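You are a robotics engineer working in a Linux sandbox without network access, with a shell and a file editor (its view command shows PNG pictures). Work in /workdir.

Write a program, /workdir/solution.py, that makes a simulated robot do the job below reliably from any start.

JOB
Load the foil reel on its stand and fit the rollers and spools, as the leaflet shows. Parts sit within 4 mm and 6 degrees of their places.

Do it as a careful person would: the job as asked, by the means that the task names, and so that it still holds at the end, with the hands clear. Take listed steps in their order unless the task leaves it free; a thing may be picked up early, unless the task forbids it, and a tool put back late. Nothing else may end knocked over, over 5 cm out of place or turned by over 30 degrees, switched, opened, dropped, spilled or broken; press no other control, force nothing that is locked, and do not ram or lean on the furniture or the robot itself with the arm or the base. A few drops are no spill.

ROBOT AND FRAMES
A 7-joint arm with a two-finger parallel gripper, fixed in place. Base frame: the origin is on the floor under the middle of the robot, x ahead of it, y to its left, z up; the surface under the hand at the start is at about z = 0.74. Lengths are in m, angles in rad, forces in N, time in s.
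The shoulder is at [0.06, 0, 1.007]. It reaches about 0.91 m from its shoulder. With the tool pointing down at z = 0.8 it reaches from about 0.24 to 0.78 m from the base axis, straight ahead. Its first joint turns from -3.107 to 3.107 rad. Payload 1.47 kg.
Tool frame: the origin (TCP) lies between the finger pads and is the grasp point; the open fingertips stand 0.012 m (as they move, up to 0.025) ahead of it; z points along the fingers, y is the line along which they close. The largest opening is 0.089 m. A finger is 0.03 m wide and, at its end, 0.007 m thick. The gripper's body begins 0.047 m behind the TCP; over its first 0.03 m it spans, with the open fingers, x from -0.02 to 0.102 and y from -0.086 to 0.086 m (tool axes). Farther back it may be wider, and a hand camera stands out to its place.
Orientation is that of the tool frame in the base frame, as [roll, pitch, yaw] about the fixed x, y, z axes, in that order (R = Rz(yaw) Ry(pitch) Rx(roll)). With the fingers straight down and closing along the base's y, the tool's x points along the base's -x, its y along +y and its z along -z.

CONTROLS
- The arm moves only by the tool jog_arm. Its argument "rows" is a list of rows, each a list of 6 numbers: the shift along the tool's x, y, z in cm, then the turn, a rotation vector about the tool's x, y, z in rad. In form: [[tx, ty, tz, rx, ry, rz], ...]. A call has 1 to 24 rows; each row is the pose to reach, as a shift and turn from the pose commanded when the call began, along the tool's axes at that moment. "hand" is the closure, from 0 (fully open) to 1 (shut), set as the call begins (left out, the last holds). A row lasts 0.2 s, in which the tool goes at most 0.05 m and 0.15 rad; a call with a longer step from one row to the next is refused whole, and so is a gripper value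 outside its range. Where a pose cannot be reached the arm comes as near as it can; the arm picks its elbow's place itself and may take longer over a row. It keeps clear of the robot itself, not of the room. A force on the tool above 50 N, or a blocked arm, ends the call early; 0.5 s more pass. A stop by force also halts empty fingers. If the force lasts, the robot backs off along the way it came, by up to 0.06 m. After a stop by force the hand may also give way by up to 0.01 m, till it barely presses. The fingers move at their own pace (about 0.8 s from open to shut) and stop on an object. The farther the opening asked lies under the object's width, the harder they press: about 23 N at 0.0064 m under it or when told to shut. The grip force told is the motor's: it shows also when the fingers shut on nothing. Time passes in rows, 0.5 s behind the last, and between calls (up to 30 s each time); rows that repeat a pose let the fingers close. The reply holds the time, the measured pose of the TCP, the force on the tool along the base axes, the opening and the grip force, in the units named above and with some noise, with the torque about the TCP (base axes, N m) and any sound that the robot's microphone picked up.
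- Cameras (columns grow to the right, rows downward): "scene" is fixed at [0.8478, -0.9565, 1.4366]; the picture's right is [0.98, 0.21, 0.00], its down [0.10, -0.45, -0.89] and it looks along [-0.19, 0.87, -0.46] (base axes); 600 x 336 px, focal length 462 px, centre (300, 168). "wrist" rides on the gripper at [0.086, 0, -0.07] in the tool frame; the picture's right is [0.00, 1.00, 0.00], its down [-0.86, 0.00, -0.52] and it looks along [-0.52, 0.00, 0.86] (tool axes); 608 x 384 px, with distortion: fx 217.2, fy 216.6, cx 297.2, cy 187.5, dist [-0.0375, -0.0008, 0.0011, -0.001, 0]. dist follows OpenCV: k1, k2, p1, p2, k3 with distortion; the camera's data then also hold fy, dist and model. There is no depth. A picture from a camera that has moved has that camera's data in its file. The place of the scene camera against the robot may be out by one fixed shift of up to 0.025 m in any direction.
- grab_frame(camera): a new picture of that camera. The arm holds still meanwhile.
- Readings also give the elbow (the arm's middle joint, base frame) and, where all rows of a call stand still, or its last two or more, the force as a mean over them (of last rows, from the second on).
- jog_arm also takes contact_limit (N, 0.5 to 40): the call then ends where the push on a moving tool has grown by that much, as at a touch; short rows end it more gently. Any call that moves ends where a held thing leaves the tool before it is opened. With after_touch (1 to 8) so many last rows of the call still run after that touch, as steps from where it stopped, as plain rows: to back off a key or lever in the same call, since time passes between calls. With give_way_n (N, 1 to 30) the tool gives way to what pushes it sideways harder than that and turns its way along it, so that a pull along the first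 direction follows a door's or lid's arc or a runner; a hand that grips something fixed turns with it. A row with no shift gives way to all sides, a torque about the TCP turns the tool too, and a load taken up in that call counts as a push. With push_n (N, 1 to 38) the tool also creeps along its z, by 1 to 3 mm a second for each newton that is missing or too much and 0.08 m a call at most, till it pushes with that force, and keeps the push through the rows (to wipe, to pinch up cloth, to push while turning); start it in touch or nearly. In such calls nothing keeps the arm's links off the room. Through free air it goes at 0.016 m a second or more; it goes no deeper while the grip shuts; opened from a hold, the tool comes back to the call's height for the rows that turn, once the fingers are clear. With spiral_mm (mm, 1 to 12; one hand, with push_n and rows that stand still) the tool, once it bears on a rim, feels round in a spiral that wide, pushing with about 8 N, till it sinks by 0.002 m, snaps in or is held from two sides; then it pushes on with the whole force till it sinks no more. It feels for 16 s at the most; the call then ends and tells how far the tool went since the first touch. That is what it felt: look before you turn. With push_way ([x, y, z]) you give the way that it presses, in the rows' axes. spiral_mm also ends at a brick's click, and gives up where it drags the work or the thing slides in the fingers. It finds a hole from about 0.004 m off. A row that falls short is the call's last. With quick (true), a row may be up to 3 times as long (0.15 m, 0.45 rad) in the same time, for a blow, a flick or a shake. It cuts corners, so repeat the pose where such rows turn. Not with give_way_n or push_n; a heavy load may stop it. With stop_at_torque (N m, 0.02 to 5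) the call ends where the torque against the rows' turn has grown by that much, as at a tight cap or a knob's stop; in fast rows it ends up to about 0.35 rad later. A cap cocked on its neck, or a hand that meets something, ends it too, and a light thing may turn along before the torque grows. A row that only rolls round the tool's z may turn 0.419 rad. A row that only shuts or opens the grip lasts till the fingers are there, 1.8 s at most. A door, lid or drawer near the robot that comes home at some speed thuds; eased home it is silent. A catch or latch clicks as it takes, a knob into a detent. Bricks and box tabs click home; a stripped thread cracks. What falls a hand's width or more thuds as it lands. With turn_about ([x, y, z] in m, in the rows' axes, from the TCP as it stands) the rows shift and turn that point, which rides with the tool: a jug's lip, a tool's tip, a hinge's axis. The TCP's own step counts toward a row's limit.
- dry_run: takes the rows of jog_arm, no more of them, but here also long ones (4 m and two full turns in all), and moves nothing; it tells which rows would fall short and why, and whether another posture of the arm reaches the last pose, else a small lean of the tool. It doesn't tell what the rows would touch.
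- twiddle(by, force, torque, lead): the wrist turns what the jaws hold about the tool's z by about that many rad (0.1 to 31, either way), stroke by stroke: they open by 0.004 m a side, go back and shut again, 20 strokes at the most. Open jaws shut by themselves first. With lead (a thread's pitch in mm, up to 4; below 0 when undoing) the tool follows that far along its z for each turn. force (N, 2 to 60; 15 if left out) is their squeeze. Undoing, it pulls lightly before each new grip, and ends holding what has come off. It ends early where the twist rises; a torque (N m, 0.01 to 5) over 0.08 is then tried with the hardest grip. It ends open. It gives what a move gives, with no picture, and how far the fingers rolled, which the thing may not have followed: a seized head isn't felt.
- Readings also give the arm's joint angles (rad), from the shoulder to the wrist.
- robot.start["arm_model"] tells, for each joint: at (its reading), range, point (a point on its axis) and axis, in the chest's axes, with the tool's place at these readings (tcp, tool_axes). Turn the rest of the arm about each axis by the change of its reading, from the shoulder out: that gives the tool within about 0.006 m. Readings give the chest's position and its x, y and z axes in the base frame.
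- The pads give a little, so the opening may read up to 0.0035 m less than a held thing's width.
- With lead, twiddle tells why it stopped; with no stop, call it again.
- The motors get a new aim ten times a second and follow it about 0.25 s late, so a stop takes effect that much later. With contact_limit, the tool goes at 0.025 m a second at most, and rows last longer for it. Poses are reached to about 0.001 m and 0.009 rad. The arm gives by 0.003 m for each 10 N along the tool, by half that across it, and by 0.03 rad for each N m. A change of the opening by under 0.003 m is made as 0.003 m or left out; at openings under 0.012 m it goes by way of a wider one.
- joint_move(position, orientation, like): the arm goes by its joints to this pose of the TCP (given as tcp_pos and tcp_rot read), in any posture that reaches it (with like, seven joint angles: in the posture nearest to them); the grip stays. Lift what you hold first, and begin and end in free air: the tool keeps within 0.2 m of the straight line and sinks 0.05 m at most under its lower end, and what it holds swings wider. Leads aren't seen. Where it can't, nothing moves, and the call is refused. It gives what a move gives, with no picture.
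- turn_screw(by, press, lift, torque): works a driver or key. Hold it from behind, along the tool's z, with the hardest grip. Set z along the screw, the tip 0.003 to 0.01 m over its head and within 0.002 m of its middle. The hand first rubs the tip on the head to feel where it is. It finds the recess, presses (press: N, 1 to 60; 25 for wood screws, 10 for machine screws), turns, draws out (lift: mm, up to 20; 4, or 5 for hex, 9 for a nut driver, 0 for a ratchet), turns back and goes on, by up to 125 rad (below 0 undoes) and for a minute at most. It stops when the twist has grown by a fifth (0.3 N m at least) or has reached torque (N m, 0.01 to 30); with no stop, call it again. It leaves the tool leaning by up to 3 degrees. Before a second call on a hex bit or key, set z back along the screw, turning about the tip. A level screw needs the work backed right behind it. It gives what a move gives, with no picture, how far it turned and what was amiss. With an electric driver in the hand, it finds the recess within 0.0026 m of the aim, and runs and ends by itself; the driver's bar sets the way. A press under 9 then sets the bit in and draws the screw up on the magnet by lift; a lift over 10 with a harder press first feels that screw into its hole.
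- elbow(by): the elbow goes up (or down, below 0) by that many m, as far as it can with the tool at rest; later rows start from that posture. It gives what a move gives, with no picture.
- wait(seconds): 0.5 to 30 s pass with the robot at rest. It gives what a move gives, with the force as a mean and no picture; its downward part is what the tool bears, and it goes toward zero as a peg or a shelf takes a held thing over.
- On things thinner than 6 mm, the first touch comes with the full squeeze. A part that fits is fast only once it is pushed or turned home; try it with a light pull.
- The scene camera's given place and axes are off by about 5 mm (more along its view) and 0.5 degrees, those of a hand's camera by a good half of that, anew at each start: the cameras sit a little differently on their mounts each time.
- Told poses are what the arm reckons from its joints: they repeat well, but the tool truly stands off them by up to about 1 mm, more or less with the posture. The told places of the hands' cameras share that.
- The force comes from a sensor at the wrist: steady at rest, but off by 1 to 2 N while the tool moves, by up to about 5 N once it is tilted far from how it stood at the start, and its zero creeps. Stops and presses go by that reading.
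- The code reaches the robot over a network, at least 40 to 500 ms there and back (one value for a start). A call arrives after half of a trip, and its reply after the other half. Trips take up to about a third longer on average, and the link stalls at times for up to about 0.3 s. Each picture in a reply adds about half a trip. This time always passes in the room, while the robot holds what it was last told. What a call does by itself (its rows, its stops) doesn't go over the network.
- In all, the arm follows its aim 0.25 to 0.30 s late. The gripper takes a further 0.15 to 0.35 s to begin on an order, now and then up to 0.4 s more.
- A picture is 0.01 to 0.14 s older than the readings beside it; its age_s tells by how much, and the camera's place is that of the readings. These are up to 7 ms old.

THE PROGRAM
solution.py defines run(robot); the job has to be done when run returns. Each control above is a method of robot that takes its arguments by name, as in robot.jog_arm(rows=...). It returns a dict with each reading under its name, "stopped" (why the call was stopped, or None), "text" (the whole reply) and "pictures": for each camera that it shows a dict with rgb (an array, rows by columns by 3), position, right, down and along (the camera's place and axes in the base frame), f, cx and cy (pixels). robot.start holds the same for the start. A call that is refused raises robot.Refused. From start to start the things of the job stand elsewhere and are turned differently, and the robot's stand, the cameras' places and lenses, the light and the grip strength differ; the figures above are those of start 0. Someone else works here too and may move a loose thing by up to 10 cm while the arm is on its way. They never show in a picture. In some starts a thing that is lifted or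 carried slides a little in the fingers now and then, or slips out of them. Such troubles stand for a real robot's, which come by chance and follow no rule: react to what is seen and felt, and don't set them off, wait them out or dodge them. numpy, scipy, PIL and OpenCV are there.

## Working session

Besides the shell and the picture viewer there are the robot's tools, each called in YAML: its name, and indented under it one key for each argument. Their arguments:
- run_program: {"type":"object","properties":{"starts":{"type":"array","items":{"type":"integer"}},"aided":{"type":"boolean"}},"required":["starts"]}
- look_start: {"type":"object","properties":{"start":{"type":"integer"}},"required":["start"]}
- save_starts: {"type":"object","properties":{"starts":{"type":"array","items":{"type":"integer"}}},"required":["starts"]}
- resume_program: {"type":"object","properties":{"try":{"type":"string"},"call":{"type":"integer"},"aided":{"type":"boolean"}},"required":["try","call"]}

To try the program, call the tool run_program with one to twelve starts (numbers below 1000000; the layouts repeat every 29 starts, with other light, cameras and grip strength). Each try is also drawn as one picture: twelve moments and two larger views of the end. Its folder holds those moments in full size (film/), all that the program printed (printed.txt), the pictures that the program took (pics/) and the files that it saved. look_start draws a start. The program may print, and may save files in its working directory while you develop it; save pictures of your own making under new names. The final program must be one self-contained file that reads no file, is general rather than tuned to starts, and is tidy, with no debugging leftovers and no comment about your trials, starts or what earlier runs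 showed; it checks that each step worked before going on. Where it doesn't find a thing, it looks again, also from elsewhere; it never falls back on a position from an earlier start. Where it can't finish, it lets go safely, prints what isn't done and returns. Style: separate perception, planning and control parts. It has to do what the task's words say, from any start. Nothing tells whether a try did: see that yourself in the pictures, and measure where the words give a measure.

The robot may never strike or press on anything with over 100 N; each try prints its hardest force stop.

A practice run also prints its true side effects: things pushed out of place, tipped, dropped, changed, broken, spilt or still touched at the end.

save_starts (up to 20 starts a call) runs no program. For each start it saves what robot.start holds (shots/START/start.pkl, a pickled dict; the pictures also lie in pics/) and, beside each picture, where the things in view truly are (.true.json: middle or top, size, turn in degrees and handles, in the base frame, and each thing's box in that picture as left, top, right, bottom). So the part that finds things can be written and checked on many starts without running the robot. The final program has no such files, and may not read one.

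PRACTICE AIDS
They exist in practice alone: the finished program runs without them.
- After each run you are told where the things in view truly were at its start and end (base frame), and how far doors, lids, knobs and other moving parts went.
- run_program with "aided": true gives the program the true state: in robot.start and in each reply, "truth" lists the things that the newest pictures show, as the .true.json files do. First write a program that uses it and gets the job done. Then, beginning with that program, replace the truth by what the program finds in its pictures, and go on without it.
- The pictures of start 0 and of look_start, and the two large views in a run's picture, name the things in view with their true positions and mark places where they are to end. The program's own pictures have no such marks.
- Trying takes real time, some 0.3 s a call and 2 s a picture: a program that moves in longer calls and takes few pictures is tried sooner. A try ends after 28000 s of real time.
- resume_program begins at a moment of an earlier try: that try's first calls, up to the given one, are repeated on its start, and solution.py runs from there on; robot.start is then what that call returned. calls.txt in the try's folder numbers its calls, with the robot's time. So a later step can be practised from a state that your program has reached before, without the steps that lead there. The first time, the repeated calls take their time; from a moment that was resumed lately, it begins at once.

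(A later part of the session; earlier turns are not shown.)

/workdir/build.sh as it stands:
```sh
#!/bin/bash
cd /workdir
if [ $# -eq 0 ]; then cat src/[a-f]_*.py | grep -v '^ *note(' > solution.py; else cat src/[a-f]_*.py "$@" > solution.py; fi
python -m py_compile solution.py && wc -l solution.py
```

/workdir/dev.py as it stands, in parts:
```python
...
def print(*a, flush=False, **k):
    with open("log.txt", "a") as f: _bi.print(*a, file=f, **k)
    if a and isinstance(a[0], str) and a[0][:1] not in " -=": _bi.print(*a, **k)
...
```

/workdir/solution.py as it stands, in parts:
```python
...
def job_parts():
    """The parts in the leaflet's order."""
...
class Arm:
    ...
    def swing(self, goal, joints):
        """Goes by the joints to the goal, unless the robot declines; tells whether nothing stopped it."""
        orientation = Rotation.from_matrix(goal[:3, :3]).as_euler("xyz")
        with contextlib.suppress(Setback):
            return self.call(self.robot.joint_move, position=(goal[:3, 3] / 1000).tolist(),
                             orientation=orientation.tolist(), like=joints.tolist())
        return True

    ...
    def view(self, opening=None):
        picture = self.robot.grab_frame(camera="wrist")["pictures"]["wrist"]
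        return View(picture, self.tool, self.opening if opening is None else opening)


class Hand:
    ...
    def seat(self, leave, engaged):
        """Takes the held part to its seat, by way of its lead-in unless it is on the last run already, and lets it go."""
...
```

View /workdir/runs/042_start248/film.png

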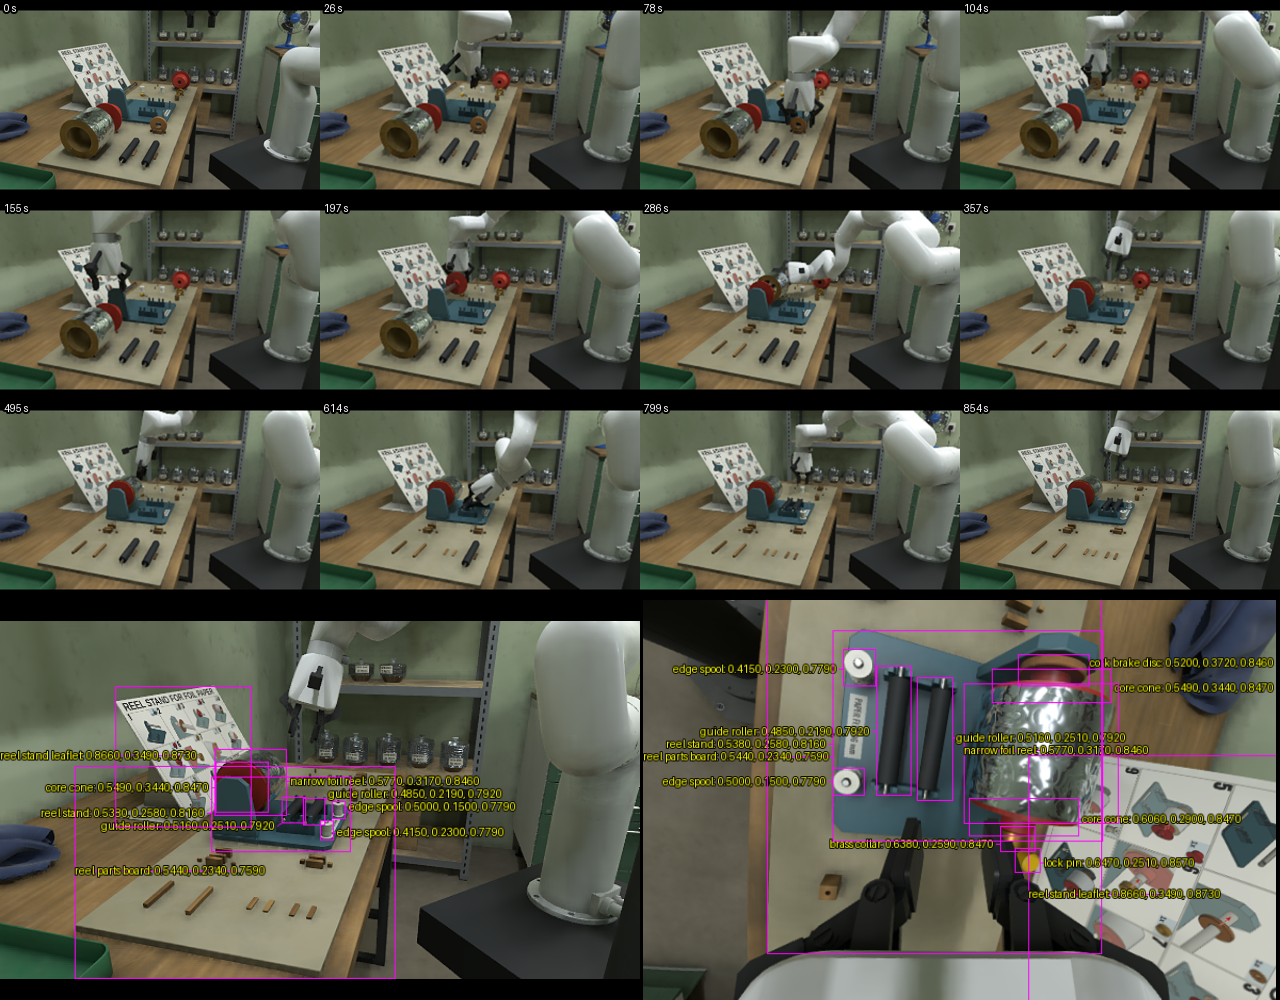

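```bash
cd /workdir && cp solution.py final_042.py && cat > m60.py <<'EOF'
import numpy as np
# true end places (mm) from the run's report: stand, stand turn, cork, cone1, reel, cone2, collar, pin, rollers, spools
R={
241:((467,255),-45,[(451,369,846),(480,340,846),(507,313,845),(535,286,846),(566,255,847),(576,245,857),(444,250,792),(413,217,792),(343,230,779),(426,147,779)]),
242:((536,397),-45,[(521,511,847),(550,483,846),(577,456,846),(605,428,847),(637,397,847),(646,388,857),(515,391,792),(483,359,792),(413,372,779),(496,290,779)]),
243:((502,290),-45,[(487,404,847),(516,375,846),(543,348,845),(570,321,847),(602,289,847),(611,280,857),(480,284,792),(449,252,792),(378,266,779),(461,182,779)]),
244:((537,325),-45,[(522,439,846),(551,411,846),(578,383,845),(606,356,846),(637,325,847),(646,316,857),(516,319,792),(483,288,792),(414,301,779),(497,218,779)]),
245:((502,290),-45,[(487,404,847),(516,375,846),(543,348,845),(570,321,846),(602,289,847),(611,280,857),(479,284,792),(448,252,792),(378,265,779),(461,182,779)]),
246:((502,290),-45,[(487,404,846),(516,375,846),(543,348,845),(570,321,846),(602,289,847),(611,280,857),(480,284,792),(448,252,792),(378,265,779),(461,182,779)]),
247:((537,326),-45,[(522,440,846),(550,411,846),(578,384,845),(605,357,846),(636,325,847),(646,316,857),(515,320,792),(483,289,792),(413,301,779),(496,218,779)]),
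248:((538,258),-43.7,[(520,372,846),(549,344,847),(577,317,846),(606,290,847),(638,259,847),(647,251,857),(516,251,792),(485,219,792),(415,230,779),(500,150,779)]),
249:((467,325),-45,[(452,439,846),(480,411,847),(508,383,845),(535,356,847),(566,325,847),(575,315,857),(444,319,792),(412,289,792),(343,301,779),(426,218,779)]),
250:((431,290),-45,[(416,404,846),(445,375,846),(472,348,845),(499,321,846),(531,289,847),(540,280,857),(409,284,792),(378,251,792),(308,265,779),(390,182,779)]),
251:((502,361),-45,[(487,475,846),(516,446,846),(543,419,845),(570,392,846),(602,360,847),(611,351,857),(480,354,792),(448,323,792),(378,336,779),(461,253,779)]),
252:((467,326),-45,[(452,439,847),(480,411,846),(508,384,845),(535,356,846),(566,325,847),(575,316,857),(445,320,792),(412,288,792),(343,301,779),(425,218,779)]),
}
import final_042 as S
seats=np.array([p.seat[:3,3] for p in S.job_parts()])
mid=np.array([-20,10.2])
for s,(st,a,P) in R.items():
    c,n=np.cos(np.radians(a)),np.sin(np.radians(a))
    M=np.array([[c,-n],[n,c]])
    exp=np.column_stack([(seats[:,:2]-mid)@M.T+st,seats[:,2]+752])
    d=np.linalg.norm(exp-np.array(P),axis=1)
    print(s,np.round(d,1),'max',round(d.max(),1))
EOF
python3 m60.py; awk '{t=$2; if (NR>1) printf "%s:%s(%.1f) ", $1,$4,t-p; p=t}' runs/042_start248/calls.txt | sed 's/jog_arm/J/g; s/joint_move/M/g; s/grab_frame/G/g' | fold -w 220 | sed -n 1,14p
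```

```text
241 [1.4 1.3 2.2 1.  0.7 0.4 1.3 0.4 0.2 0.3] max 2.2
242 [0.1 1.2 1.2 0.9 1.5 1.4 1.3 1.2 1.  1.3] max 1.5
243 [0.1 1.2 2.  0.1 0.7 0.4 0.5 1.2 0.8 0.3] max 2.0
244 [1.  1.2 2.  1.3 0.6 1.2 1.3 1.  1.3 1.3] max 2.0
245 [0.1 1.2 2.  1.  0.7 0.4 0.8 0.4 0.2 0.3] max 2.0
246 [1.  1.2 2.  1.  0.7 0.4 0.5 0.4 0.2 0.3] max 2.0
247 [1.  1.3 2.  1.  0.8 0.4 0.5 1.  0.2 0.3] max 2.0
248 [1.1 0.7 1.1 0.9 1.  0.9 0.6 0.5 0.5 0.9] max 1.1
249 [1.  0.8 2.  0.1 0.7 1.3 0.8 2.1 0.8 0.7] max 2.1
250 [1.  1.2 2.  1.  0.7 0.4 0.5 1.7 1.  0.3] max 2.0
251 [1.  1.2 2.  1.  0.7 0.4 1.1 0.4 0.2 0.3] max 2.0
252 [1.1 1.3 2.  1.4 0.8 1.3 0.5 0.9 0.2 1. ] max 2.0
2:M(2.2) 3:J(2.6) 4:G(0.0) 5:J(3.3) 6:M(1.5) 7:G(0.0) 8:M(3.0) 9:M(2.4) 10:G(0.1) 11:M(2.9) 12:M(2.5) 13:M(1.1) 14:J(1.7) 15:G(0.1) 16:J(8.8) 17:M(3.0) 18:G(0.1) 19:M(4.1) 20:G(0.1) 21:M(11.0) 22:M(1.8) 23:J(0.8) 24:J(1.
8) 25:G(0.0) 26:J(3.4) 27:J(3.0) 28:M(1.4) 29:J(3.8) 30:G(0.0) 31:J(1.4) 32:J(2.4) 33:J(2.2) 34:J(1.9) 35:wait(1.1) 36:J(2.3) 37:J(4.5) 38:J(3.2) 39:M(0.9) 40:J(3.8) 41:G(0.1) 42:J(1.3) 43:wait(1.0) 44:J(5.4) 45:J(5.4) 4
6:J(5.4) 47:J(4.4) 48:J(4.4) 49:J(4.4) 50:J(2.2) 51:J(3.1) 52:J(0.8) 53:J(1.2) 54:J(2.8) 55:G(0.1) 56:J(2.0) 57:M(3.6) 58:G(0.1) 59:M(2.7) 60:G(0.0) 61:J(2.7) 62:M(3.3) 63:M(2.8) 64:J(2.6) 65:G(0.0) 66:J(1.6) 67:J(2.4) 6
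8:J(2.4) 69:J(1.9) 70:wait(1.1) 71:J(2.3) 72:J(2.7) 73:J(1.8) 74:J(4.0) 75:J(0.8) 76:J(5.2) 77:G(0.0) 78:J(1.3) 79:wait(1.1) 80:J(5.3) 81:J(5.4) 82:J(5.4) 83:J(4.4) 84:J(4.4) 85:J(4.4) 86:J(1.6) 87:J(4.8) 88:J(0.8) 89:J(
1.6) 90:J(2.8) 91:G(0.0) 92:J(2.9) 93:M(3.1) 94:M(3.0) 95:G(0.1) 96:J(2.4) 97:J(2.1) 98:M(2.0) 99:M(1.9) 100:J(5.2) 101:G(0.1) 102:J(1.4) 103:J(2.4) 104:J(2.4) 105:J(1.8) 106:wait(1.0) 107:J(2.4) 108:J(5.8) 109:J(3.4) 11
0:J(3.6) 111:M(1.1) 112:J(3.9) 113:G(0.0) 114:J(7.1) 115:J(1.2) 116:J(0.8) 117:G(0.0) 118:J(2.0) 119:wait(1.0) 120:J(5.4) 121:J(5.4) 122:J(5.4) 123:J(1.4) 124:J(3.4) 125:wait(1.0) 126:J(0.8) 127:J(1.2) 128:J(4.8) 129:J(4
.4) 130:J(0.8) 131:J(1.2) 132:J(4.3) 133:J(1.2) 134:J(2.6) 135:J(1.1) 136:J(3.2) 137:G(0.0) 138:J(4.7) 139:M(1.6) 140:M(1.4) 141:G(0.1) 142:M(1.8) 143:G(0.0) 144:M(3.7) 145:M(2.8) 146:G(0.1) 147:M(2.2) 148:G(0.1) 149:M(4
.1) 150:J(1.2) 151:G(0.1) 152:J(2.3) 153:J(1.6) 154:M(2.6) 155:M(2.7) 156:J(2.6) 157:G(0.0) 158:J(1.4) 159:J(2.4) 160:J(2.3) 161:J(1.4) 162:wait(1.1) 163:J(2.3) 164:J(2.6) 165:J(3.6) 166:J(1.2) 167:G(0.1) 168:J(1.1) 169:
wait(1.0) 170:J(5.4) 171:J(5.4) 172:J(5.4) 173:J(4.4) 174:J(2.8) 175:J(2.7) 176:J(0.8) 177:J(1.2) 178:J(2.8) 179:G(0.0) 180:J(3.6) 181:M(2.0) 182:M(2.0) 183:J(2.6) 184:G(0.0) 185:J(2.5) 186:J(3.1) 187:M(1.8) 188:M(1.5) 1
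89:G(0.1) 190:J(1.3) 191:J(2.3) 192:J(2.2) 193:J(1.4) 194:wait(1.1) 195:J(2.4) 196:J(3.4) 197:M(0.9) 198:J(1.2) 199:G(0.1) 200:J(1.2) 201:wait(1.0) 202:J(5.4) 203:J(5.6) 204:J(5.4) 205:J(4.2) 206:J(0.8) 207:J(1.6) 208:J(
2.8) 209:G(0.0) 210:J(2.7) 211:M(2.5) 212:M(2.5) 213:G(0.0) 214:M(3.5) 215:M(2.9) 216:G(0.1) 217:J(2.4) 218:M(3.6) 219:G(0.1) 220:J(1.4) 221:J(2.6) 222:J(2.2) 223:J(1.2) 224:wait(1.0) 225:J(2.4) 226:J(2.6) 227:J(2.5) 228
:M(1.2) 229:J(2.3) 230:M(1.3) 231:J(2.6) 232:M(1.0) 233:J(3.8) 234:G(0.0) 235:J(1.4) 236:wait(1.1) 237:J(3.0) 238:J(3.0) 239:J(2.9) 240:J(3.0) 241:J(2.8) 242:J(0.8) 243:J(1.2) 244:J(2.8) 245:G(0.0) 246:M(3.8) 247:M(4.0) 
248:G(0.0) 249:J(2.8) 250:M(1.8) 251:G(0.1) 252:J(1.4) 253:J(2.4) 254:J(2.2) 255:J(1.4) 256:wait(1.1) 257:J(2.3) 258:J(2.3) 259:J(2.4) 260:J(2.4) 261:J(2.0) 262:J(2.0) 263:J(1.9) 264:J(3.8) 265:G(0.1) 266:J(1.3) 267:wait
(1.0) 268:J(3.0) 269:J(3.0) 270:J(3.0) 271:J(2.8) 272:J(0.8) 273:J(2.0) 274:J(2.8) 275:G(0.0) 276:M(3.4) 277:M(1.8) 278:G(0.1) 279:J(2.1) 280:M(2.1) 281:G(0.1) 282:J(1.3) 283:J(2.4) 284:J(2.2) 285:J(1.4) 286:wait(1.0) 28
```

```bash
cd /workdir && cat src/e_*.py
```

```text
# =============================================================================
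# Control
# =============================================================================

class Setback(Exception):
    """A step did not work; the part is tried again from a fresh look."""


class Arm:
    """The robot's controls, in mm and poses of the base frame."""

    MOST_ROWS = 24

    def __init__(self, robot):
        self.robot, self.reading = robot, robot.start

    @property
    def tool(self):
        return tool_pose(self.reading)

    @property
    def joints(self):
        return np.array(self.reading["joint angles"], float)

    @property
    def opening(self):
        return 1000 * self.reading["opening"]

    @property
    def force(self):
        return np.array(self.reading["ft_force"], float)

    def call(self, control, **arguments):
        """Uses one of the controls; tells whether the call ran to its end."""
        try:
            self.reading = control(**arguments)
        except self.robot.Refused as refusal:
            raise Setback(f"the robot refused a move ({refusal})") from refusal
        return not self.reading["stopped"]

    def jog(self, poses, **options):
        """Goes through the poses, one to a row."""
        steps = [invert(self.tool) @ at for at in poses]
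        rows = [[*map(float, step[:3, 3] / 10), *map(float, turn_vector(step))] for step in steps]
        return self.call(self.robot.jog_arm, rows=rows, **options)

    def glide(self, goal, stride, **options):
        """Goes straight to the goal, by stride mm a row; tells whether nothing stopped it."""
        while True:
            start = self.tool
            way = invert(start) @ goal
            count = int(max(np.linalg.norm(way[:3, 3]) / stride, np.linalg.norm(turn_vector(way)) / 0.04)) + 1
            if not self.jog([between(start, goal, (k + 1) / count) for k in range(min(count, self.MOST_ROWS))], **options):
                return False
            if count <= self.MOST_ROWS:
                return True
            if np.abs(self.tool - start).max() < min(stride, 0.3):
                return False

    def trace(self, poses):
        """Follows closely spaced poses at a gentle pace; tells whether nothing stopped it."""
        steps = [max(np.linalg.norm((b - a)[:3, 3]) / 20, angle_of(a, b) / 0.09) for a, b in zip(poses, poses[1:])]
        progress = np.r_[0, np.cumsum(steps)]
        places = np.interp(np.linspace(0, progress[-1], int(progress[-1]) + 2)[1:], progress, np.arange(len(poses)))
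        rows = [between(poses[int(k)], poses[min(int(k) + 1, len(poses) - 1)], k % 1) for k in places]
        return all(self.jog(rows[k:k + self.MOST_ROWS]) for k in range(0, len(rows), self.MOST_ROWS))

    def swing(self, goal, joints):
        """Goes by the joints to the goal, unless the robot declines; tells whether nothing stopped it."""
        orientation = Rotation.from_matrix(goal[:3, :3]).as_euler("xyz")
        with contextlib.suppress(Setback):
            return self.call(self.robot.joint_move, position=(goal[:3, 3] / 1000).tolist(),
                             orientation=orientation.tolist(), like=joints.tolist())
        return True

    def run_leg(self, poses, joints, gently):
        """Goes along the poses, briskly by the joints or gently in rows, and ends in the given posture."""
        if not gently and not self.swing(poses[-1], joints):
            return False
        if not is_close(self.tool, poses[-1], 4, 2) and not self.trace(poses):
            return False
        return np.abs(self.joints - joints).max() < 0.15 or self.swing(poses[-1], joints)  # rows let the elbow stray

    def set_opening(self, opening):
        self.jog([self.tool], hand=float(np.clip(1 - opening / MAX_OPENING, 0, 1)))

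    def pause(self):
        self.call(self.robot.wait, seconds=0.5)

    def view(self, opening=None):
        picture = self.robot.grab_frame(camera="wrist")["pictures"]["wrist"]
        return View(picture, self.tool, self.opening if opening is None else opening)


class Hand:
    """Moves about the board, looks, and takes and leaves parts; poses are in the board frame."""

    STIFFNESS = 6.7  # N for each mm that the arm gives sideways
    SHUT = 2.5  # the opening under which nothing is between the pads
    BRISK_LEG, GENTLE_LEG = (0.9, 0.9, 0.9, 1.2, 1.2, 1.2, 3.0), (0.6, 0.9, 0.9, 1.2, 0.6, 0.9, 1.0)  # turns of the joints

    def __init__(self, arm, scene, planner):
        self.arm, self.scene, self.planner = arm, scene, planner
        self.board = None                # the board's pose by the newest view
        self.part = self.grasp = None    # what the hand holds, and how

    # ----- moving

    @property
    def tool(self):
        return invert(self.board) @ self.arm.tool

    def cloud(self):
        cloud = hand_cloud(max(self.arm.opening, 19))
        return np.vstack([cloud, apply(self.grasp.hold, self.part.kind.cloud)]) if self.part else cloud

    def mind_grip(self):
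        """Notices a part that has left the fingers, and draws them clear of wherever it went."""
        if self.part and self.arm.opening < (self.SHUT if self.grasp.makeshift else 0.6 * self.grasp.width):
            part = self.part
            self.let_go(min(self.grasp.width + 4, MAX_OPENING))
            part.lose(part.pose)
            raise Setback("it slipped out of the fingers")

    def glide(self, tool, stride, limit):
        """Goes straight to a pose unless the push on the tool grows by the limit; tells whether it got there."""
        free = self.arm.glide(self.board @ tool, stride, **({"contact_limit": limit} if limit else {}))
        if self.part and not free:
            self.arm.pause()
        self.mind_grip()
        return free

    def step(self, tool):
        """A move of a few mm, to ease a push or to correct the aim."""
        self.glide(tool, 1.5, None)

    def travel(self, goal):
        """Goes to the goal through free air, if it can high enough to pass over things whose place is in doubt."""
        start, room = Move(self.tool, self.arm.joints), self.planner.room()
        routes = (self.planner.route(start, goal, Load(self.cloud(), floor, self.grasp), room)
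                  for floor in self.planner.floors(self.part))
        route = next(filter(None, routes), None)
        if route is None:
            raise Setback("there is no free way there")
        out, corners, entry = route
        done = out is start or self.glide(out.tool, 5, 12)
        for postures in self.planner.legs(corners, self.GENTLE_LEG if self.part else self.BRISK_LEG):
            done = done and self.arm.run_leg(self.planner.kinematics.forward(postures)[0], postures[-1], bool(self.part))
        if done and not is_close(self.tool, entry.tool, 1.5, 1):
            done = is_close(self.tool, entry.tool, 25, 10) and self.glide(entry.tool, 3, 8)
        if not (done and (entry is goal or self.glide(goal.tool, 5, 8))):
            self.arm.pause()
            self.mind_grip()
            raise Setback("the arm was stopped on its way")

    def back_off(self, aside=(0, 0, 0)):
        """Draws the open fingers clear of what they are round."""
        goal = shift(aside) @ self.tool @ shift(0, 0, -self.planner.STAND_OFF)
        return any(self.glide(goal, 4, limit) for limit in (8, 12, 16))

    # ----- looking

    def look(self):
        self.mind_grip()
        held = [(self.part.kind, self.grasp.hold)] if self.part else []
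        view = self.scene.register(self.arm.view(self.arm.opening + (1 if self.part else 0)), held)
        self.board = view.board
        return view

    def views_of(self, *sights, look=None, enough=np.inf):
        """Views from those of the sights (target, azimuth, dip, distance) that the arm can get to."""
        views = []
        for sight in sights:
            move = len(views) < enough and self.planner.lookout(*sight, self.arm.joints, self.cloud())
            if move:
                with contextlib.suppress(Setback):
                    self.travel(move)
                    views.append((look or self.look)())
        return views

    # ----- taking and leaving a part

    def close_in(self, part, move, views):
        """Comes up to the part, looks at it closely and goes on to the move; gives the pose aimed at."""
        def short_of(distance):
            return part.pose @ invert(expected) @ move.tool @ shift(0, 0, -distance)

        expected, stand_off = part.pose, self.planner.STAND_OFF
        self.arm.set_opening(move.gape)
        try:
            self.travel(self.planner.near(move, shift(-stand_off * move.tool[:3, 2])))
        except Setback:
            self.planner.shun(move)
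            raise
        part.pose = self.scene.close_check(part, self.look(), views)
        if part.pose is None:
            part.lose(expected)
            raise Setback("it is not where it was")
        if np.abs(apply(part.pose, part.kind.cloud) - apply(expected, part.kind.cloud)).max() > 4:
            raise Setback("it has moved")
        self.glide(short_of(stand_off - 4), 3, 6)
        if not (self.glide(short_of(12), 3, 6) and self.glide(short_of(0), 1.5, 5)):
            if np.linalg.norm((self.tool - short_of(0))[:3, 3]) > 2:
                self.back_off()
                self.planner.shun(move)
                raise Setback("the fingers touched something")
            self.step(self.tool @ shift(0, 0, -0.7))
        return short_of(0)

    def pick(self, part, grasp, take, views):
        aimed = self.close_in(part, take, views)
        if grasp.makeshift:
            self.glide(shift(-1.5 * Z) @ self.tool, 0.5, 3)
        self.arm.set_opening(0)
        self.arm.pause()
        width = self.arm.opening + 0.7
        if width < self.SHUT + 1 if grasp.makeshift else abs(width - grasp.width) > 3.5:
            self.arm.set_opening(take.gape)
            self.back_off()
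            self.planner.shun(take)
            raise Setback("the fingers did not close on it")
        miss = invert(self.tool) @ aimed  # the pads centre the part and square it, but leave the rest of the miss
        hold = shift(miss[:3, 3] * [1, 0, 1]) @ turn(turn_vector(miss) * Y) @ grasp.hold
        self.part, self.grasp = part, Grasp(hold, grasp.width, top=grasp.top, makeshift=grasp.makeshift)
        part.pose = None

    def lift(self, carry):
        gripped = self.tool
        for corner in carry:
            any(self.glide(corner @ gripped, 3, limit) for limit in (15, 20))

    def let_go(self, gape, aside=(0, 0, 0)):
        self.part.pose = self.tool @ self.grasp.hold
        self.part = self.grasp = None
        self.arm.set_opening(gape)
        self.back_off(aside)

    def aim(self, leave, goals, corner):
        """Brings the held part to a corner of its path to a goal, by how it shows in the hand; gives the move onto the goal."""
        part, grasp = self.part, self.grasp
        for _ in range(4):
            start = self.planner.near(leave, corner)
            if self.planner.is_straight_run(self.tool, self.arm.joints, start, self.cloud()):
                self.glide(start.tool, 5, 8)
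            else:
                self.travel(start)
            before = apply(grasp.hold, part.kind.cloud)
            hold = self.scene.fit_held(part, grasp.hold, self.look())
            if hold is None:
                raise Setback("it does not show in the hand as it should")
            grasp.hold = hold
            leave = self.planner.leaving(part, grasp, goals, leave.carry, leave)
            if leave is None:
                raise Setback("it lies badly in the hand")
            if np.abs(apply(hold, part.kind.cloud) - before).max() < 2.5 and angle_of(self.tool, corner @ leave.tool) < 0.3:
                return leave
        raise Setback("it does not keep still in the hand")

    def put_down(self, leave, goal):
        """Lowers the held part at the goal until it bears on the board, and lets it go."""
        above = self.planner.UP[0]
        self.travel(self.planner.near(leave, above))
        if not self.grasp.makeshift:
            with contextlib.suppress(Setback):
                leave = self.aim(leave, [goal], above)
        if self.part:
            for aside in (0, 1.8, -1.8, 3.6, -3.6):  # a cone's flange has to find the slot in its cradle
                tool = shift(aside * X) @ leave.tool
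                if self.glide(above @ tool, 3, 6) and self.glide(shift(3 * Z) @ tool, 2, 5):
                    self.glide(shift(-9 * Z) @ tool, 0.5, 2.5)
                if (self.tool - tool)[2, 3] < 5 or self.grasp.makeshift:
                    break
            part = self.part
            self.let_go(leave.gape)
            part.pose = at_rest(part.kind, part.pose)

    def empty(self):
        """Sets down what the hand still holds."""
        part = self.part
        for places in self.planner.resting_places(part, self.tool[:3, 3]) if part else ():
            goals = [goal for place in places for goal in self.planner.both_ways(place, part.kind.reversible)]
            leave = self.planner.leaving(part, self.grasp, goals, self.planner.UP)
            if leave is not None:
                with contextlib.suppress(Setback):
                    self.put_down(leave, leave.tool @ self.grasp.hold)
            if self.part is None:
                return
        if self.part:
            with contextlib.suppress(Setback):
                self.travel(self.planner.over_free_spot(part, self.tool, self.arm.joints))
            with contextlib.suppress(Setback):
                self.glide(shift(-300 * Z) @ self.tool, 2, 4)
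                self.let_go(min(self.grasp.width + 10, MAX_OPENING))

    # ----- seating a part

    def insert(self, home):
        """Runs the held part along its way until the tool is at home; tells whether the part may be let go."""
        def place():
            offset = self.tool[:3, 3] - home[:3, 3]
            return -offset @ way, offset - (offset @ way) * way

        part = self.part
        way, pressed = part.way, part.threaded and not part.short
        beyond = 4 if pressed else 0 if part.short else 1
        # how near to home a blocked part may be let go, at once and after some tries: one that goes downwards slides on by itself
        at_once, at_last, tries = (2.2, 15, 3) if part.threaded else (6.5, 24, 1) if part.kind is SPOOL else (6.5, 0, 0)
        self.arm.pause()
        tare, (left, _) = self.arm.force, place()
        centre, hunt, rim, shove, stalls = np.zeros(3), None, np.inf, 12, 0
        for _ in range(28):
            entering = left > part.run - 36
            slow = entering or left < 12
            to = max(left - (14 if part.threaded else 7), -beyond) if slow else max(left - 45, 8)
            limit = shove if part.threaded and not entering else 6
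            free = self.glide(shift(centre - to * way) @ home, 0.6 if slow else 2.5, limit)
            push, (left, beside) = (self.arm.force - tare) @ self.board[:3, :3], place()
            note("insert", left=left, free=free, push=push, beside=beside)
            resistance, blocked = -push @ way, not free or -push @ way > limit
            stalls += blocked and left < at_last
            if (blocked and left < at_once) or (left < 2.2 and to <= -beyond / 2) or (left < 0.4 and not pressed) or stalls > tries:
                self.step(shift(-max(resistance, 0) / self.STIFFNESS * way) @ self.tool)
                return True
            sideways = push + resistance * way
            if np.linalg.norm(sideways) > (4 if blocked else 1.5):
                centre = beside + sideways / self.STIFFNESS
            elif blocked:
                if left < rim - 3:
                    hunt, rim = HoleHunt(centre, way, (home @ self.planner.kinematics.camera)[:3, 2]), left
                centre = hunt.after_miss(beside)
            if blocked:
                shove = min(shove + 3, 18)
                self.step(shift(-1.5 * way) @ self.tool)
                self.step(shift(centre - (left + 4) * way) @ home)
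                left, _ = place()
        any(self.glide(shift(centre - part.run * way) @ home, 2.5, limit) for limit in (15, 20, 25))
        return False

    def seat(self, leave, engaged):
        """Takes the held part to its seat, by way of its lead-in unless it is on the last run already, and lets it go."""
        part = self.part
        goals = self.planner.both_ways(part.goal, part.kind.reversible)
        inner, outer = part.lead_in[0], part.lead_in[1:]
        home = False
        if engaged:
            goal = part.home_from(self.tool @ self.grasp.hold) @ self.tool
            self.glide(shift(((self.tool - goal)[:3, 3] @ part.way) * part.way) @ goal, 1, 10)
            home = self.insert(goal)
        for corner in () if engaged else outer:
            leave = self.aim(leave, goals, corner)
            self.glide(inner @ leave.tool, 5, 8)
        try:
            for _ in range(3):
                if not home:
                    leave = self.aim(leave, goals, inner)
                    self.step(inner @ leave.tool)
                    home = self.insert(leave.tool)
            if not home:
                raise Setback("it would not go in")
        except Setback:
            if self.part:
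                self.planner.shun(leave)
                for corner in outer:
                    self.glide(corner @ leave.tool, 5, 15)
            raise
        self.let_go(leave.gape, -2 * part.way * part.threaded)
```

```bash
cd /workdir && cat src/f_*.py | head -330
```

```text
# =============================================================================
# The job
# =============================================================================

class Job:
    """Finds the stand and the parts, fits them in their order and checks the result."""

    TRIES = 10
    STAND_MIDDLE = np.array([-20.0, 10.0, 30.0])

    def __init__(self, robot):
        self.robot, self.scene = robot, Scene()
        self.planner = Planner(Kinematics(robot.start), self.scene)
        self.hand = Hand(Arm(robot), self.scene, self.planner)

    # ----- finding things

    def stand_views(self):
        """Views that may show the stand: the one at the start, then from above where the scene camera suggests."""
        yield View(self.robot.start["pictures"]["wrist"], tool_pose(self.robot.start))
        for azimuth, dip in ((90, 80), (180, 60), (0, 60)):
            for _, board in guess_boards(View(self.robot.grab_frame(camera="scene")["pictures"]["scene"]))[:2]:
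                self.scene.board = self.hand.board = board
                yield from self.hand.views_of((self.STAND_MIDDLE, azimuth, dip, 350), look=self.hand.arm.view)

    def survey(self):
        """Finds the board and the camera's mount, then the parts."""
        scene, hand = self.scene, self.hand
        for part in scene.parts:
            part.pose = part.cradle
        for view in self.stand_views():
            if scene.find_board(view):
                hand.board = scene.board
                sights = [(self.STAND_MIDDLE, azimuth, dip, 220) for azimuth, dip in ((180, 42), (270, 82), (90, 50), (0, 45))]
                views = [view] + hand.views_of(*sights, look=hand.arm.view)
                if len(views) > 3 and scene.calibrate(views):
                    break
        else:
            hand.board = None
            raise Setback("the stand was not found")
        hand.board = scene.board
        views += hand.views_of(((290, 10, 0), 30, 70, 270), ((330, 10, 0), 200, 65, 270))
        for part in scene.parts:
            if part.cradle is not None:
                part.pose = scene.check(part, part.cradle, views, spreads_of(2, 2))
                part.lost_at = part.cradle[:3, 3] * [1, 1, 0]
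        scene.seek_missing(views[::-1])
        for part in scene.parts:
            if part.pose is None:
                with contextlib.suppress(Setback):
                    self.find(part)

    def find(self, part):
        """Looks for a part round where it went missing, then all over the work, from more and more sides."""
        spots = [(330, 0, 0), (-330, 0, 0), (0, 0, 0), (-180, 230, 0)]
        if part.lost_at is not None:
            spots = [part.lost_at] + sorted(spots, key=lambda spot: np.linalg.norm(spot - part.lost_at))
        for sides in (((30, 70), (200, 65)), ((100, 50), (290, 65))):
            for spot in spots:
                self.scene.update(self.hand.views_of(*[(spot, azimuth, dip, 280) for azimuth, dip in sides]))
                if part.pose is not None:
                    return
        raise Setback("it was not found")

    def locate(self, part):
        """Makes sure, from some way off, where the part and its neighbours lie now; gives the views taken."""
        for _ in range(3):
            if part.pose is None:
                self.find(part)
            views = self.hand.views_of(*self.planner.sights(part), enough=1 if part.cradled else 2)
            self.scene.update(views, but=part)
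            if not any(self.scene.in_sight(part, part.pose, view) > 0.4 for view in views):
                return []
            expected = part.pose
            part.pose = self.scene.measure(part, views)
            if part.pose is not None:
                return views
            part.lose(expected)
            self.scene.seek_missing(views)
        raise Setback("it is not where it seemed to be")

    def confirm(self, part):
        """Sees where a part has come to rest after it was let go at its seat."""
        expected, views = part.pose, [self.hand.look()]
        part.pose = self.scene.check(part, expected, views, spreads_of(2, 2))
        for azimuth, dip in ((150, 55), (60, 55)):
            if not part.seated:
                part.pose = expected
                views += self.hand.views_of((expected[:3, 3], azimuth, dip, 140 + part.kind.body.reach))
                part.pose = self.scene.check(part, expected, views[-1:], spreads_of(3, 3))
        if part.pose is None:
            part.lose(expected)
            self.scene.seek_missing(views)

    def inspect(self):
        """Measures the stand and the parts at their seats anew, and leaves the hand well above them."""
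        scene = self.scene
        riders = [part for part in scene.parts if part.pose is not None and np.linalg.norm((part.pose - part.seat)[:3, 3]) < 6]
        views = self.hand.views_of(*[(self.STAND_MIDDLE + (0, 0, 25), azimuth, dip, 240)
                                     for azimuth, dip in ((150, 50), (40, 50), (90, 75))])
        if views and scene.stand_in_doubt:
            scene.follow_stand(views, riders)
            self.hand.board = views[-1].board
        for part in riders:
            fits = (scene.check(part, guess, views, spreads_of(3, 3)) for guess in (part.seat, part.pose))
            at = next((at for at in fits if at is not None), None)
            if at is not None:
                part.pose = at
            elif not part.threaded and any(scene.in_sight(part, part.seat, view) > 0.3 for view in views):
                part.lose(part.seat)  # those on the shaft cannot have fallen off

    # ----- fitting the parts

    def attempt(self, part):
        """Takes the part to its seat or, where no grasp allows that, to a place from which one does."""
        if self.scene.stand_in_doubt:
            self.inspect()
        views = self.locate(part)
        if part.seated:
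            return
        engaged, straight = part.engaged, self.planner.plan(part)
        plan = (straight or self.planner.relocation(part, grasps_of(part.kind))
                or self.planner.relocation(part, self.planner.pinches(part)))
        if plan is None:
            self.planner.cramped = True
            part.lose(part.pose)
            raise Setback("no grasp reaches it")
        grasp, take, leave = plan
        self.hand.pick(part, grasp, take, views)
        if not (straight and engaged):
            self.hand.lift(take.carry)
        if straight:
            self.hand.seat(leave, engaged)
            self.confirm(part)
        else:
            self.hand.put_down(leave, leave.tool @ grasp.hold)

    def fit(self, part):
        self.planner.cramped = False
        for _ in range(self.TRIES):
            if part.seated:
                return
            try:
                self.attempt(part)
            except (Setback, ValueError) as trouble:
                print(f"{part.kind.name}: {trouble}.")
                self.hand.empty()
        if not part.seated:
            raise Setback(f"the {part.kind.name} could not be fitted")

    def withdraw(self):
        """Leaves the hand empty and well above the work."""
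        if self.hand.board is not None:
            with contextlib.suppress(Setback, ValueError):
                self.hand.empty()
                self.hand.views_of((self.STAND_MIDDLE, 90, 75, 300), look=self.hand.arm.pause)

    def run(self):
        try:
            self.survey()
            for _ in range(3):
                for part in self.scene.parts:
                    self.fit(part)
                self.inspect()
                if all(part.seated for part in self.scene.parts):
                    break
        except Exception as trouble:
            print(f"Stopped: {trouble}.")
            self.withdraw()
        missing = [part.kind.name for part in self.scene.parts if not part.seated]
        print("Not done: " + ", ".join(missing) + "." if missing else "All parts are in their places.")


def run(robot):
    Job(robot).run()
```

```bash
cd /workdir && cat > solution.py <<'EOF'
def run(robot):
    print(robot.start.get("stopped"), robot.start["text"][:500])
EOF
cmp final_042.py runs/042_start248/solution.py && echo same
```

```text
same
```

resume_program:
  try: "042_start248"
  call: 132
  aided: false

```text
start 248: the program ran to its end; ended at 331 s after 0 calls; force stops 1, the hardest at 50 N; side effects: reel paper is still touched; picture: runs/043_start248/film.png
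truly, at the start (base frame, m): cork brake disc middle [0.341, 0.293, 0.782], turned 45.0 degrees; core cone middle [0.442, 0.435, 0.806], turned 101.0 degrees; core cone middle [0.732, -0.075, 0.806], turned 169.0 degrees; narrow foil reel middle [0.348, 0.525, 0.812], turned 45.0 degrees; brass collar middle [0.654, -0.018, 0.771], turned 45.0 degrees; lock pin middle [0.717, 0.16, 0.761], turned 108.0 degrees; guide roller middle [0.273, 0.428, 0.763], turned -135.0 degrees; edge spool middle [0.811, 0.129, 0.767], turned 139.0 degrees; guide roller middle [0.227, 0.382, 0.763], turned -135.0 degrees; edge spool middle [0.745, 0.037, 0.767], turned -139.0 degrees; reel stand middle [0.537, 0.255, 0.816], turned -45.0 degrees; reel parts board middle [0.544, 0.233, 0.759], turned -45.0 degrees
truly, at the end (base frame, m): core cone middle [0.55, 0.344, 0.847], turned 38.0 degrees; core cone middle [0.73, -0.076, 0.806], turned -140.0 degrees; narrow foil reel middle [0.577, 0.316, 0.847], turned 28.0 degrees; brass collar middle [0.654, -0.017, 0.771], turned 45.0 degrees; lock pin middle [0.716, 0.163, 0.761], turned 108.0 degrees; guide roller middle [0.272, 0.428, 0.763], turned -135.0 degrees; guide roller middle [0.226, 0.383, 0.763], turned -135.0 degrees; edge spool middle [0.745, 0.037, 0.767], turned -139.0 degrees; reel stand middle [0.538, 0.258, 0.816], turned -44.0 degrees; reel parts board middle [0.544, 0.234, 0.759], turned -45.0 degrees; reel stand leaflet middle [0.866, 0.349, 0.873], turned -45.0 degrees
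None time: 330.7
tcp_pos: [0.6224, 0.2682, 0.8906]
tcp_rot: [1.521, -0.293, 3.119]
ft_force: [22.5, -13.7, -10.6]
ft_torque: [0.6, -0.34, -0.48]
opening: 0.0228
grasp_force: 28.6
joint angles: [-0.04, 0.801, 0.103, 1.721, 1.611, 1.51, 2.482]
elbow: [0.3071, -0.005, 1.173]
joints allow a turn about the tool's z of: [0.524, -5.411]
chest position: [0.0007, -0.0003, 1.007]
chest axes: [[1.0, 0.0, -0.0007], [0.0, 1.0, 0.0003], [0.0007, -0.0003, 1.0]]
stops so far: 1, the hardest at 50 N
```

```bash
cd /workdir && cp solution.py probe.py && ./build.sh && cmp solution.py final_042.py && cmp solution.py runs/042_start248/solution.py && echo "final restored"; sed -n 118,137p runs/042_start248/calls.txt; ls runs | tail -3
```

```text
2345 solution.py
final restored
118 290.2 s jog_arm
119 291.2 s wait
120 296.6 s jog_arm
121 302.0 s jog_arm
122 307.4 s jog_arm
123 308.8 s jog_arm
124 312.2 s jog_arm
125 313.2 s wait
126 314.0 s jog_arm
127 315.2 s jog_arm
128 320.0 s jog_arm
129 324.4 s jog_arm
130 325.2 s jog_arm
131 326.4 s jog_arm
132 330.7 s jog_arm
133 331.9 s jog_arm
134 334.5 s jog_arm
135 335.6 s jog_arm
136 338.8 s jog_arm
137 338.8 s grab_frame
042_start251
042_start252
043_start248
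```

```bash
cd /workdir && cp probe.py solution.py
```

```text
(no output)
```

resume_program:
  try: "042_start248"
  call: 123
  aided: false

```text
start 248: the program ran to its end; ended at 309 s after 0 calls; force stops 0; side effects: reel paper is still touched; picture: runs/044_start248/film.png
truly, at the start (base frame, m): cork brake disc middle [0.341, 0.293, 0.782], turned 45.0 degrees; core cone middle [0.442, 0.435, 0.806], turned 101.0 degrees; core cone middle [0.732, -0.075, 0.806], turned 169.0 degrees; narrow foil reel middle [0.348, 0.525, 0.812], turned 45.0 degrees; brass collar middle [0.654, -0.018, 0.771], turned 45.0 degrees; lock pin middle [0.717, 0.16, 0.761], turned 108.0 degrees; guide roller middle [0.273, 0.428, 0.763], turned -135.0 degrees; edge spool middle [0.811, 0.129, 0.767], turned 139.0 degrees; guide roller middle [0.227, 0.382, 0.763], turned -135.0 degrees; edge spool middle [0.745, 0.037, 0.767], turned -139.0 degrees; reel stand middle [0.537, 0.255, 0.816], turned -45.0 degrees; reel parts board middle [0.544, 0.233, 0.759], turned -45.0 degrees
truly, at the end (base frame, m): core cone middle [0.551, 0.34, 0.847], turned -133.0 degrees; core cone middle [0.731, -0.076, 0.806], turned -140.0 degrees; narrow foil reel middle [0.583, 0.309, 0.848], turned 45.0 degrees; brass collar middle [0.654, -0.018, 0.771], turned 45.0 degrees; lock pin middle [0.716, 0.162, 0.761], turned 108.0 degrees; guide roller middle [0.273, 0.428, 0.763], turned -135.0 degrees; guide roller middle [0.227, 0.382, 0.763], turned -135.0 degrees; edge spool middle [0.745, 0.037, 0.767], turned -139.0 degrees; reel stand middle [0.537, 0.255, 0.816], turned -45.0 degrees; reel parts board middle [0.544, 0.233, 0.759], turned -45.0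 degrees; reel stand leaflet middle [0.866, 0.349, 0.873], turned -45.0 degrees
None time: 308.8
tcp_pos: [0.6277, 0.267, 0.8905]
tcp_rot: [1.517, -0.3, 3.133]
ft_force: [-0.5, 0.4, -10.0]
ft_torque: [0.39, -0.39, -0.09]
opening: 0.024
grasp_force: 28.6
joint angles: [-0.038, 0.826, 0.096, 1.681, 1.602, 1.525, 2.506]
elbow: [0.3111, -0.005, 1.167]
joints allow a turn about the tool's z of: [0.524, -5.585]
chest position: [0.0004, -0.0001, 1.007]
chest axes: [[1.0, 0.0, -0.0001], [0.0, 1.0, -0.0001], [0.0001, 0.0001, 1.0]]
```

resume_program:
  try: "042_start248"
  call: 124
  aided: false

```text
start 248: the program ran to its end; ended at 312 s after 0 calls; force stops 1, the hardest at 50 N; side effects: reel paper is still touched; picture: runs/045_start248/film.png
truly, at the start (base frame, m): cork brake disc middle [0.341, 0.293, 0.782], turned 45.0 degrees; core cone middle [0.442, 0.435, 0.806], turned 101.0 degrees; core cone middle [0.732, -0.075, 0.806], turned 169.0 degrees; narrow foil reel middle [0.348, 0.525, 0.812], turned 45.0 degrees; brass collar middle [0.654, -0.018, 0.771], turned 45.0 degrees; lock pin middle [0.717, 0.16, 0.761], turned 108.0 degrees; guide roller middle [0.273, 0.428, 0.763], turned -135.0 degrees; edge spool middle [0.811, 0.129, 0.767], turned 139.0 degrees; guide roller middle [0.227, 0.382, 0.763], turned -135.0 degrees; edge spool middle [0.745, 0.037, 0.767], turned -139.0 degrees; reel stand middle [0.537, 0.255, 0.816], turned -45.0 degrees; reel parts board middle [0.544, 0.233, 0.759], turned -45.0 degrees
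truly, at the end (base frame, m): core cone middle [0.552, 0.34, 0.847], turned 11.0 degrees; core cone middle [0.73, -0.076, 0.806], turned -140.0 degrees; narrow foil reel middle [0.581, 0.312, 0.847], turned -32.0 degrees; brass collar middle [0.654, -0.018, 0.771], turned 45.0 degrees; lock pin middle [0.716, 0.162, 0.761], turned 108.0 degrees; guide roller middle [0.273, 0.428, 0.763], turned -135.0 degrees; guide roller middle [0.227, 0.382, 0.763], turned -135.0 degrees; edge spool middle [0.745, 0.037, 0.767], turned -139.0 degrees; reel stand middle [0.538, 0.255, 0.816], turned -45.0 degrees; reel parts board middle [0.544, 0.233, 0.759], turned -45.0 degrees; reel stand leaflet middle [0.866, 0.349, 0.873], turned -45.0 degrees
stopped in row 15: the force on the tool passed its limit at 50 N (the readings are from after the stop); the commanded pose is now the measured one time: 312.2
tcp_pos: [0.6275, 0.2659, 0.8911]
tcp_rot: [1.514, -0.297, 3.115]
ft_force: [4.6, -3.8, -8.3]
ft_torque: [0.64, -0.23, -0.21]
opening: 0.0228
grasp_force: 28.5
joint angles: [-0.042, 0.815, 0.098, 1.7, 1.616, 1.518, 2.491]
elbow: [0.3091, -0.005, 1.17]
joints allow a turn about the tool's z of: [0.524, -5.411]
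chest position: [0.0005, -0.0002, 1.007]
chest axes: [[1.0, 0.0, -0.0002], [0.0, 1.0, 0.0001], [0.0002, -0.0001, 1.0]]
stops so far: 1, the hardest at 50 N
stopped in row 15: t
```

```bash
cd /workdir && cp final_042.py solution.py && cmp solution.py runs/042_start248/solution.py && echo "final restored"
```

```text
final restored
```

```bash
cd /workdir && cmp solution.py runs/042_start250/solution.py && echo "solution.py is the version of the last 12 tries"; cat runs/042_start2*/printed.txt | sort | uniq -c; awk '{t=$2; if (NR>1 && NR>95 && NR<235) printf "%s:%s(%.1f) ", $1,$4,t-p; p=t}' runs/042_start250/calls.txt | sed 's/jog_arm/J/g; s/joint_move/M/g; s/grab_frame/G/g' | fold -w 220
```

```text
solution.py is the version of the last 12 tries
     12 All parts are in their places.
      2 brass collar: it slipped out of the fingers.
      3 foil reel: it slipped out of the fingers.
      1 foil reel: the arm was stopped on its way.
      2 guide roller: it slipped out of the fingers.
96:G(0.1) 97:J(2.8) 98:M(3.2) 99:M(3.1) 100:G(0.1) 101:J(2.4) 102:J(2.2) 103:M(1.8) 104:M(1.7) 105:M(1.9) 106:J(5.2) 107:G(0.1) 108:J(1.4) 109:J(2.4) 110:J(2.2) 111:J(2.0) 112:wait(1.1) 113:J(2.4) 114:J(2.6) 115:J(1.5) 1
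16:wait(1.1) 117:J(1.4) 118:J(2.9) 119:J(2.7) 120:M(2.1) 121:M(1.6) 122:M(1.6) 123:G(0.1) 124:M(2.3) 125:G(0.1) 126:M(6.2) 127:G(0.1) 128:M(3.1) 129:G(0.1) 130:J(2.5) 131:M(3.2) 132:M(2.6) 133:J(1.8) 134:G(0.1) 135:J(1.5
) 136:J(2.4) 137:J(2.5) 138:J(1.7) 139:wait(1.1) 140:J(2.4) 141:J(2.0) 142:J(2.8) 143:J(2.7) 144:J(4.0) 145:M(1.1) 146:J(4.3) 147:wait(1.1) 148:wait(1.1) 149:J(2.1) 150:J(2.6) 151:wait(1.0) 152:J(1.5) 153:J(2.8) 154:J(1.
9) 155:M(1.5) 156:M(1.5) 157:J(1.9) 158:G(0.1) 159:M(3.0) 160:G(0.2) 161:M(11.2) 162:M(2.9) 163:G(0.1) 164:M(3.5) 165:M(2.5) 166:G(0.1) 167:J(2.5) 168:J(4.7) 169:M(2.0) 170:M(2.0) 171:M(2.0) 172:J(5.2) 173:G(0.1) 174:J(1
.5) 175:J(2.4) 176:J(2.2) 177:J(1.8) 178:wait(1.1) 179:J(2.4) 180:J(1.7) 181:J(1.2) 182:J(1.6) 183:M(1.0) 184:G(0.1) 185:J(2.5) 186:G(0.1) 187:J(6.5) 188:J(1.0) 189:J(0.8) 190:G(0.1) 191:J(2.0) 192:wait(1.2) 193:J(5.4) 1
94:J(5.4) 195:J(5.4) 196:J(1.4) 197:J(4.5) 198:J(0.8) 199:J(1.5) 200:J(3.0) 201:G(0.1) 202:J(4.6) 203:M(1.6) 204:M(1.6) 205:J(1.8) 206:G(0.1) 207:M(3.8) 208:M(1.0) 209:M(3.2) 210:M(1.1) 211:G(0.1) 212:M(4.8) 213:M(3.0) 2
14:G(0.1) 215:M(2.7) 216:G(0.2) 217:J(2.1) 218:M(4.2) 219:M(3.8) 220:J(5.2) 221:G(0.1) 222:J(1.7) 223:J(2.4) 224:J(2.2) 225:J(1.3) 226:wait(1.1) 227:J(2.6) 228:wait(1.1) 229:J(2.9) 230:J(0.8) 231:J(2.4) 232:J(2.8) 233:G(
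0.1) 234:J(4.8) 
```

View /workdir/runs/042_start250/film.png

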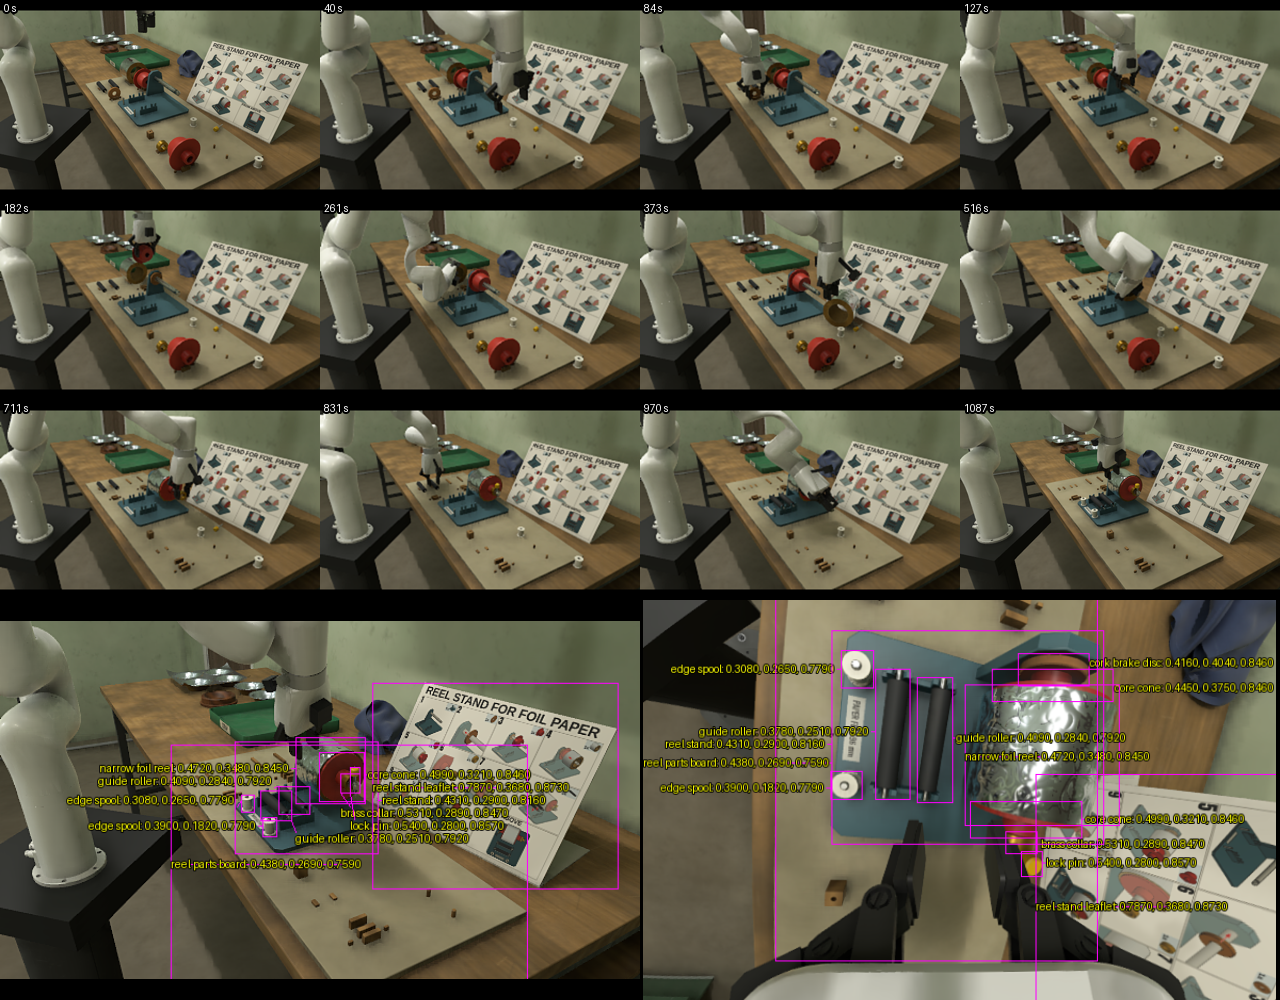

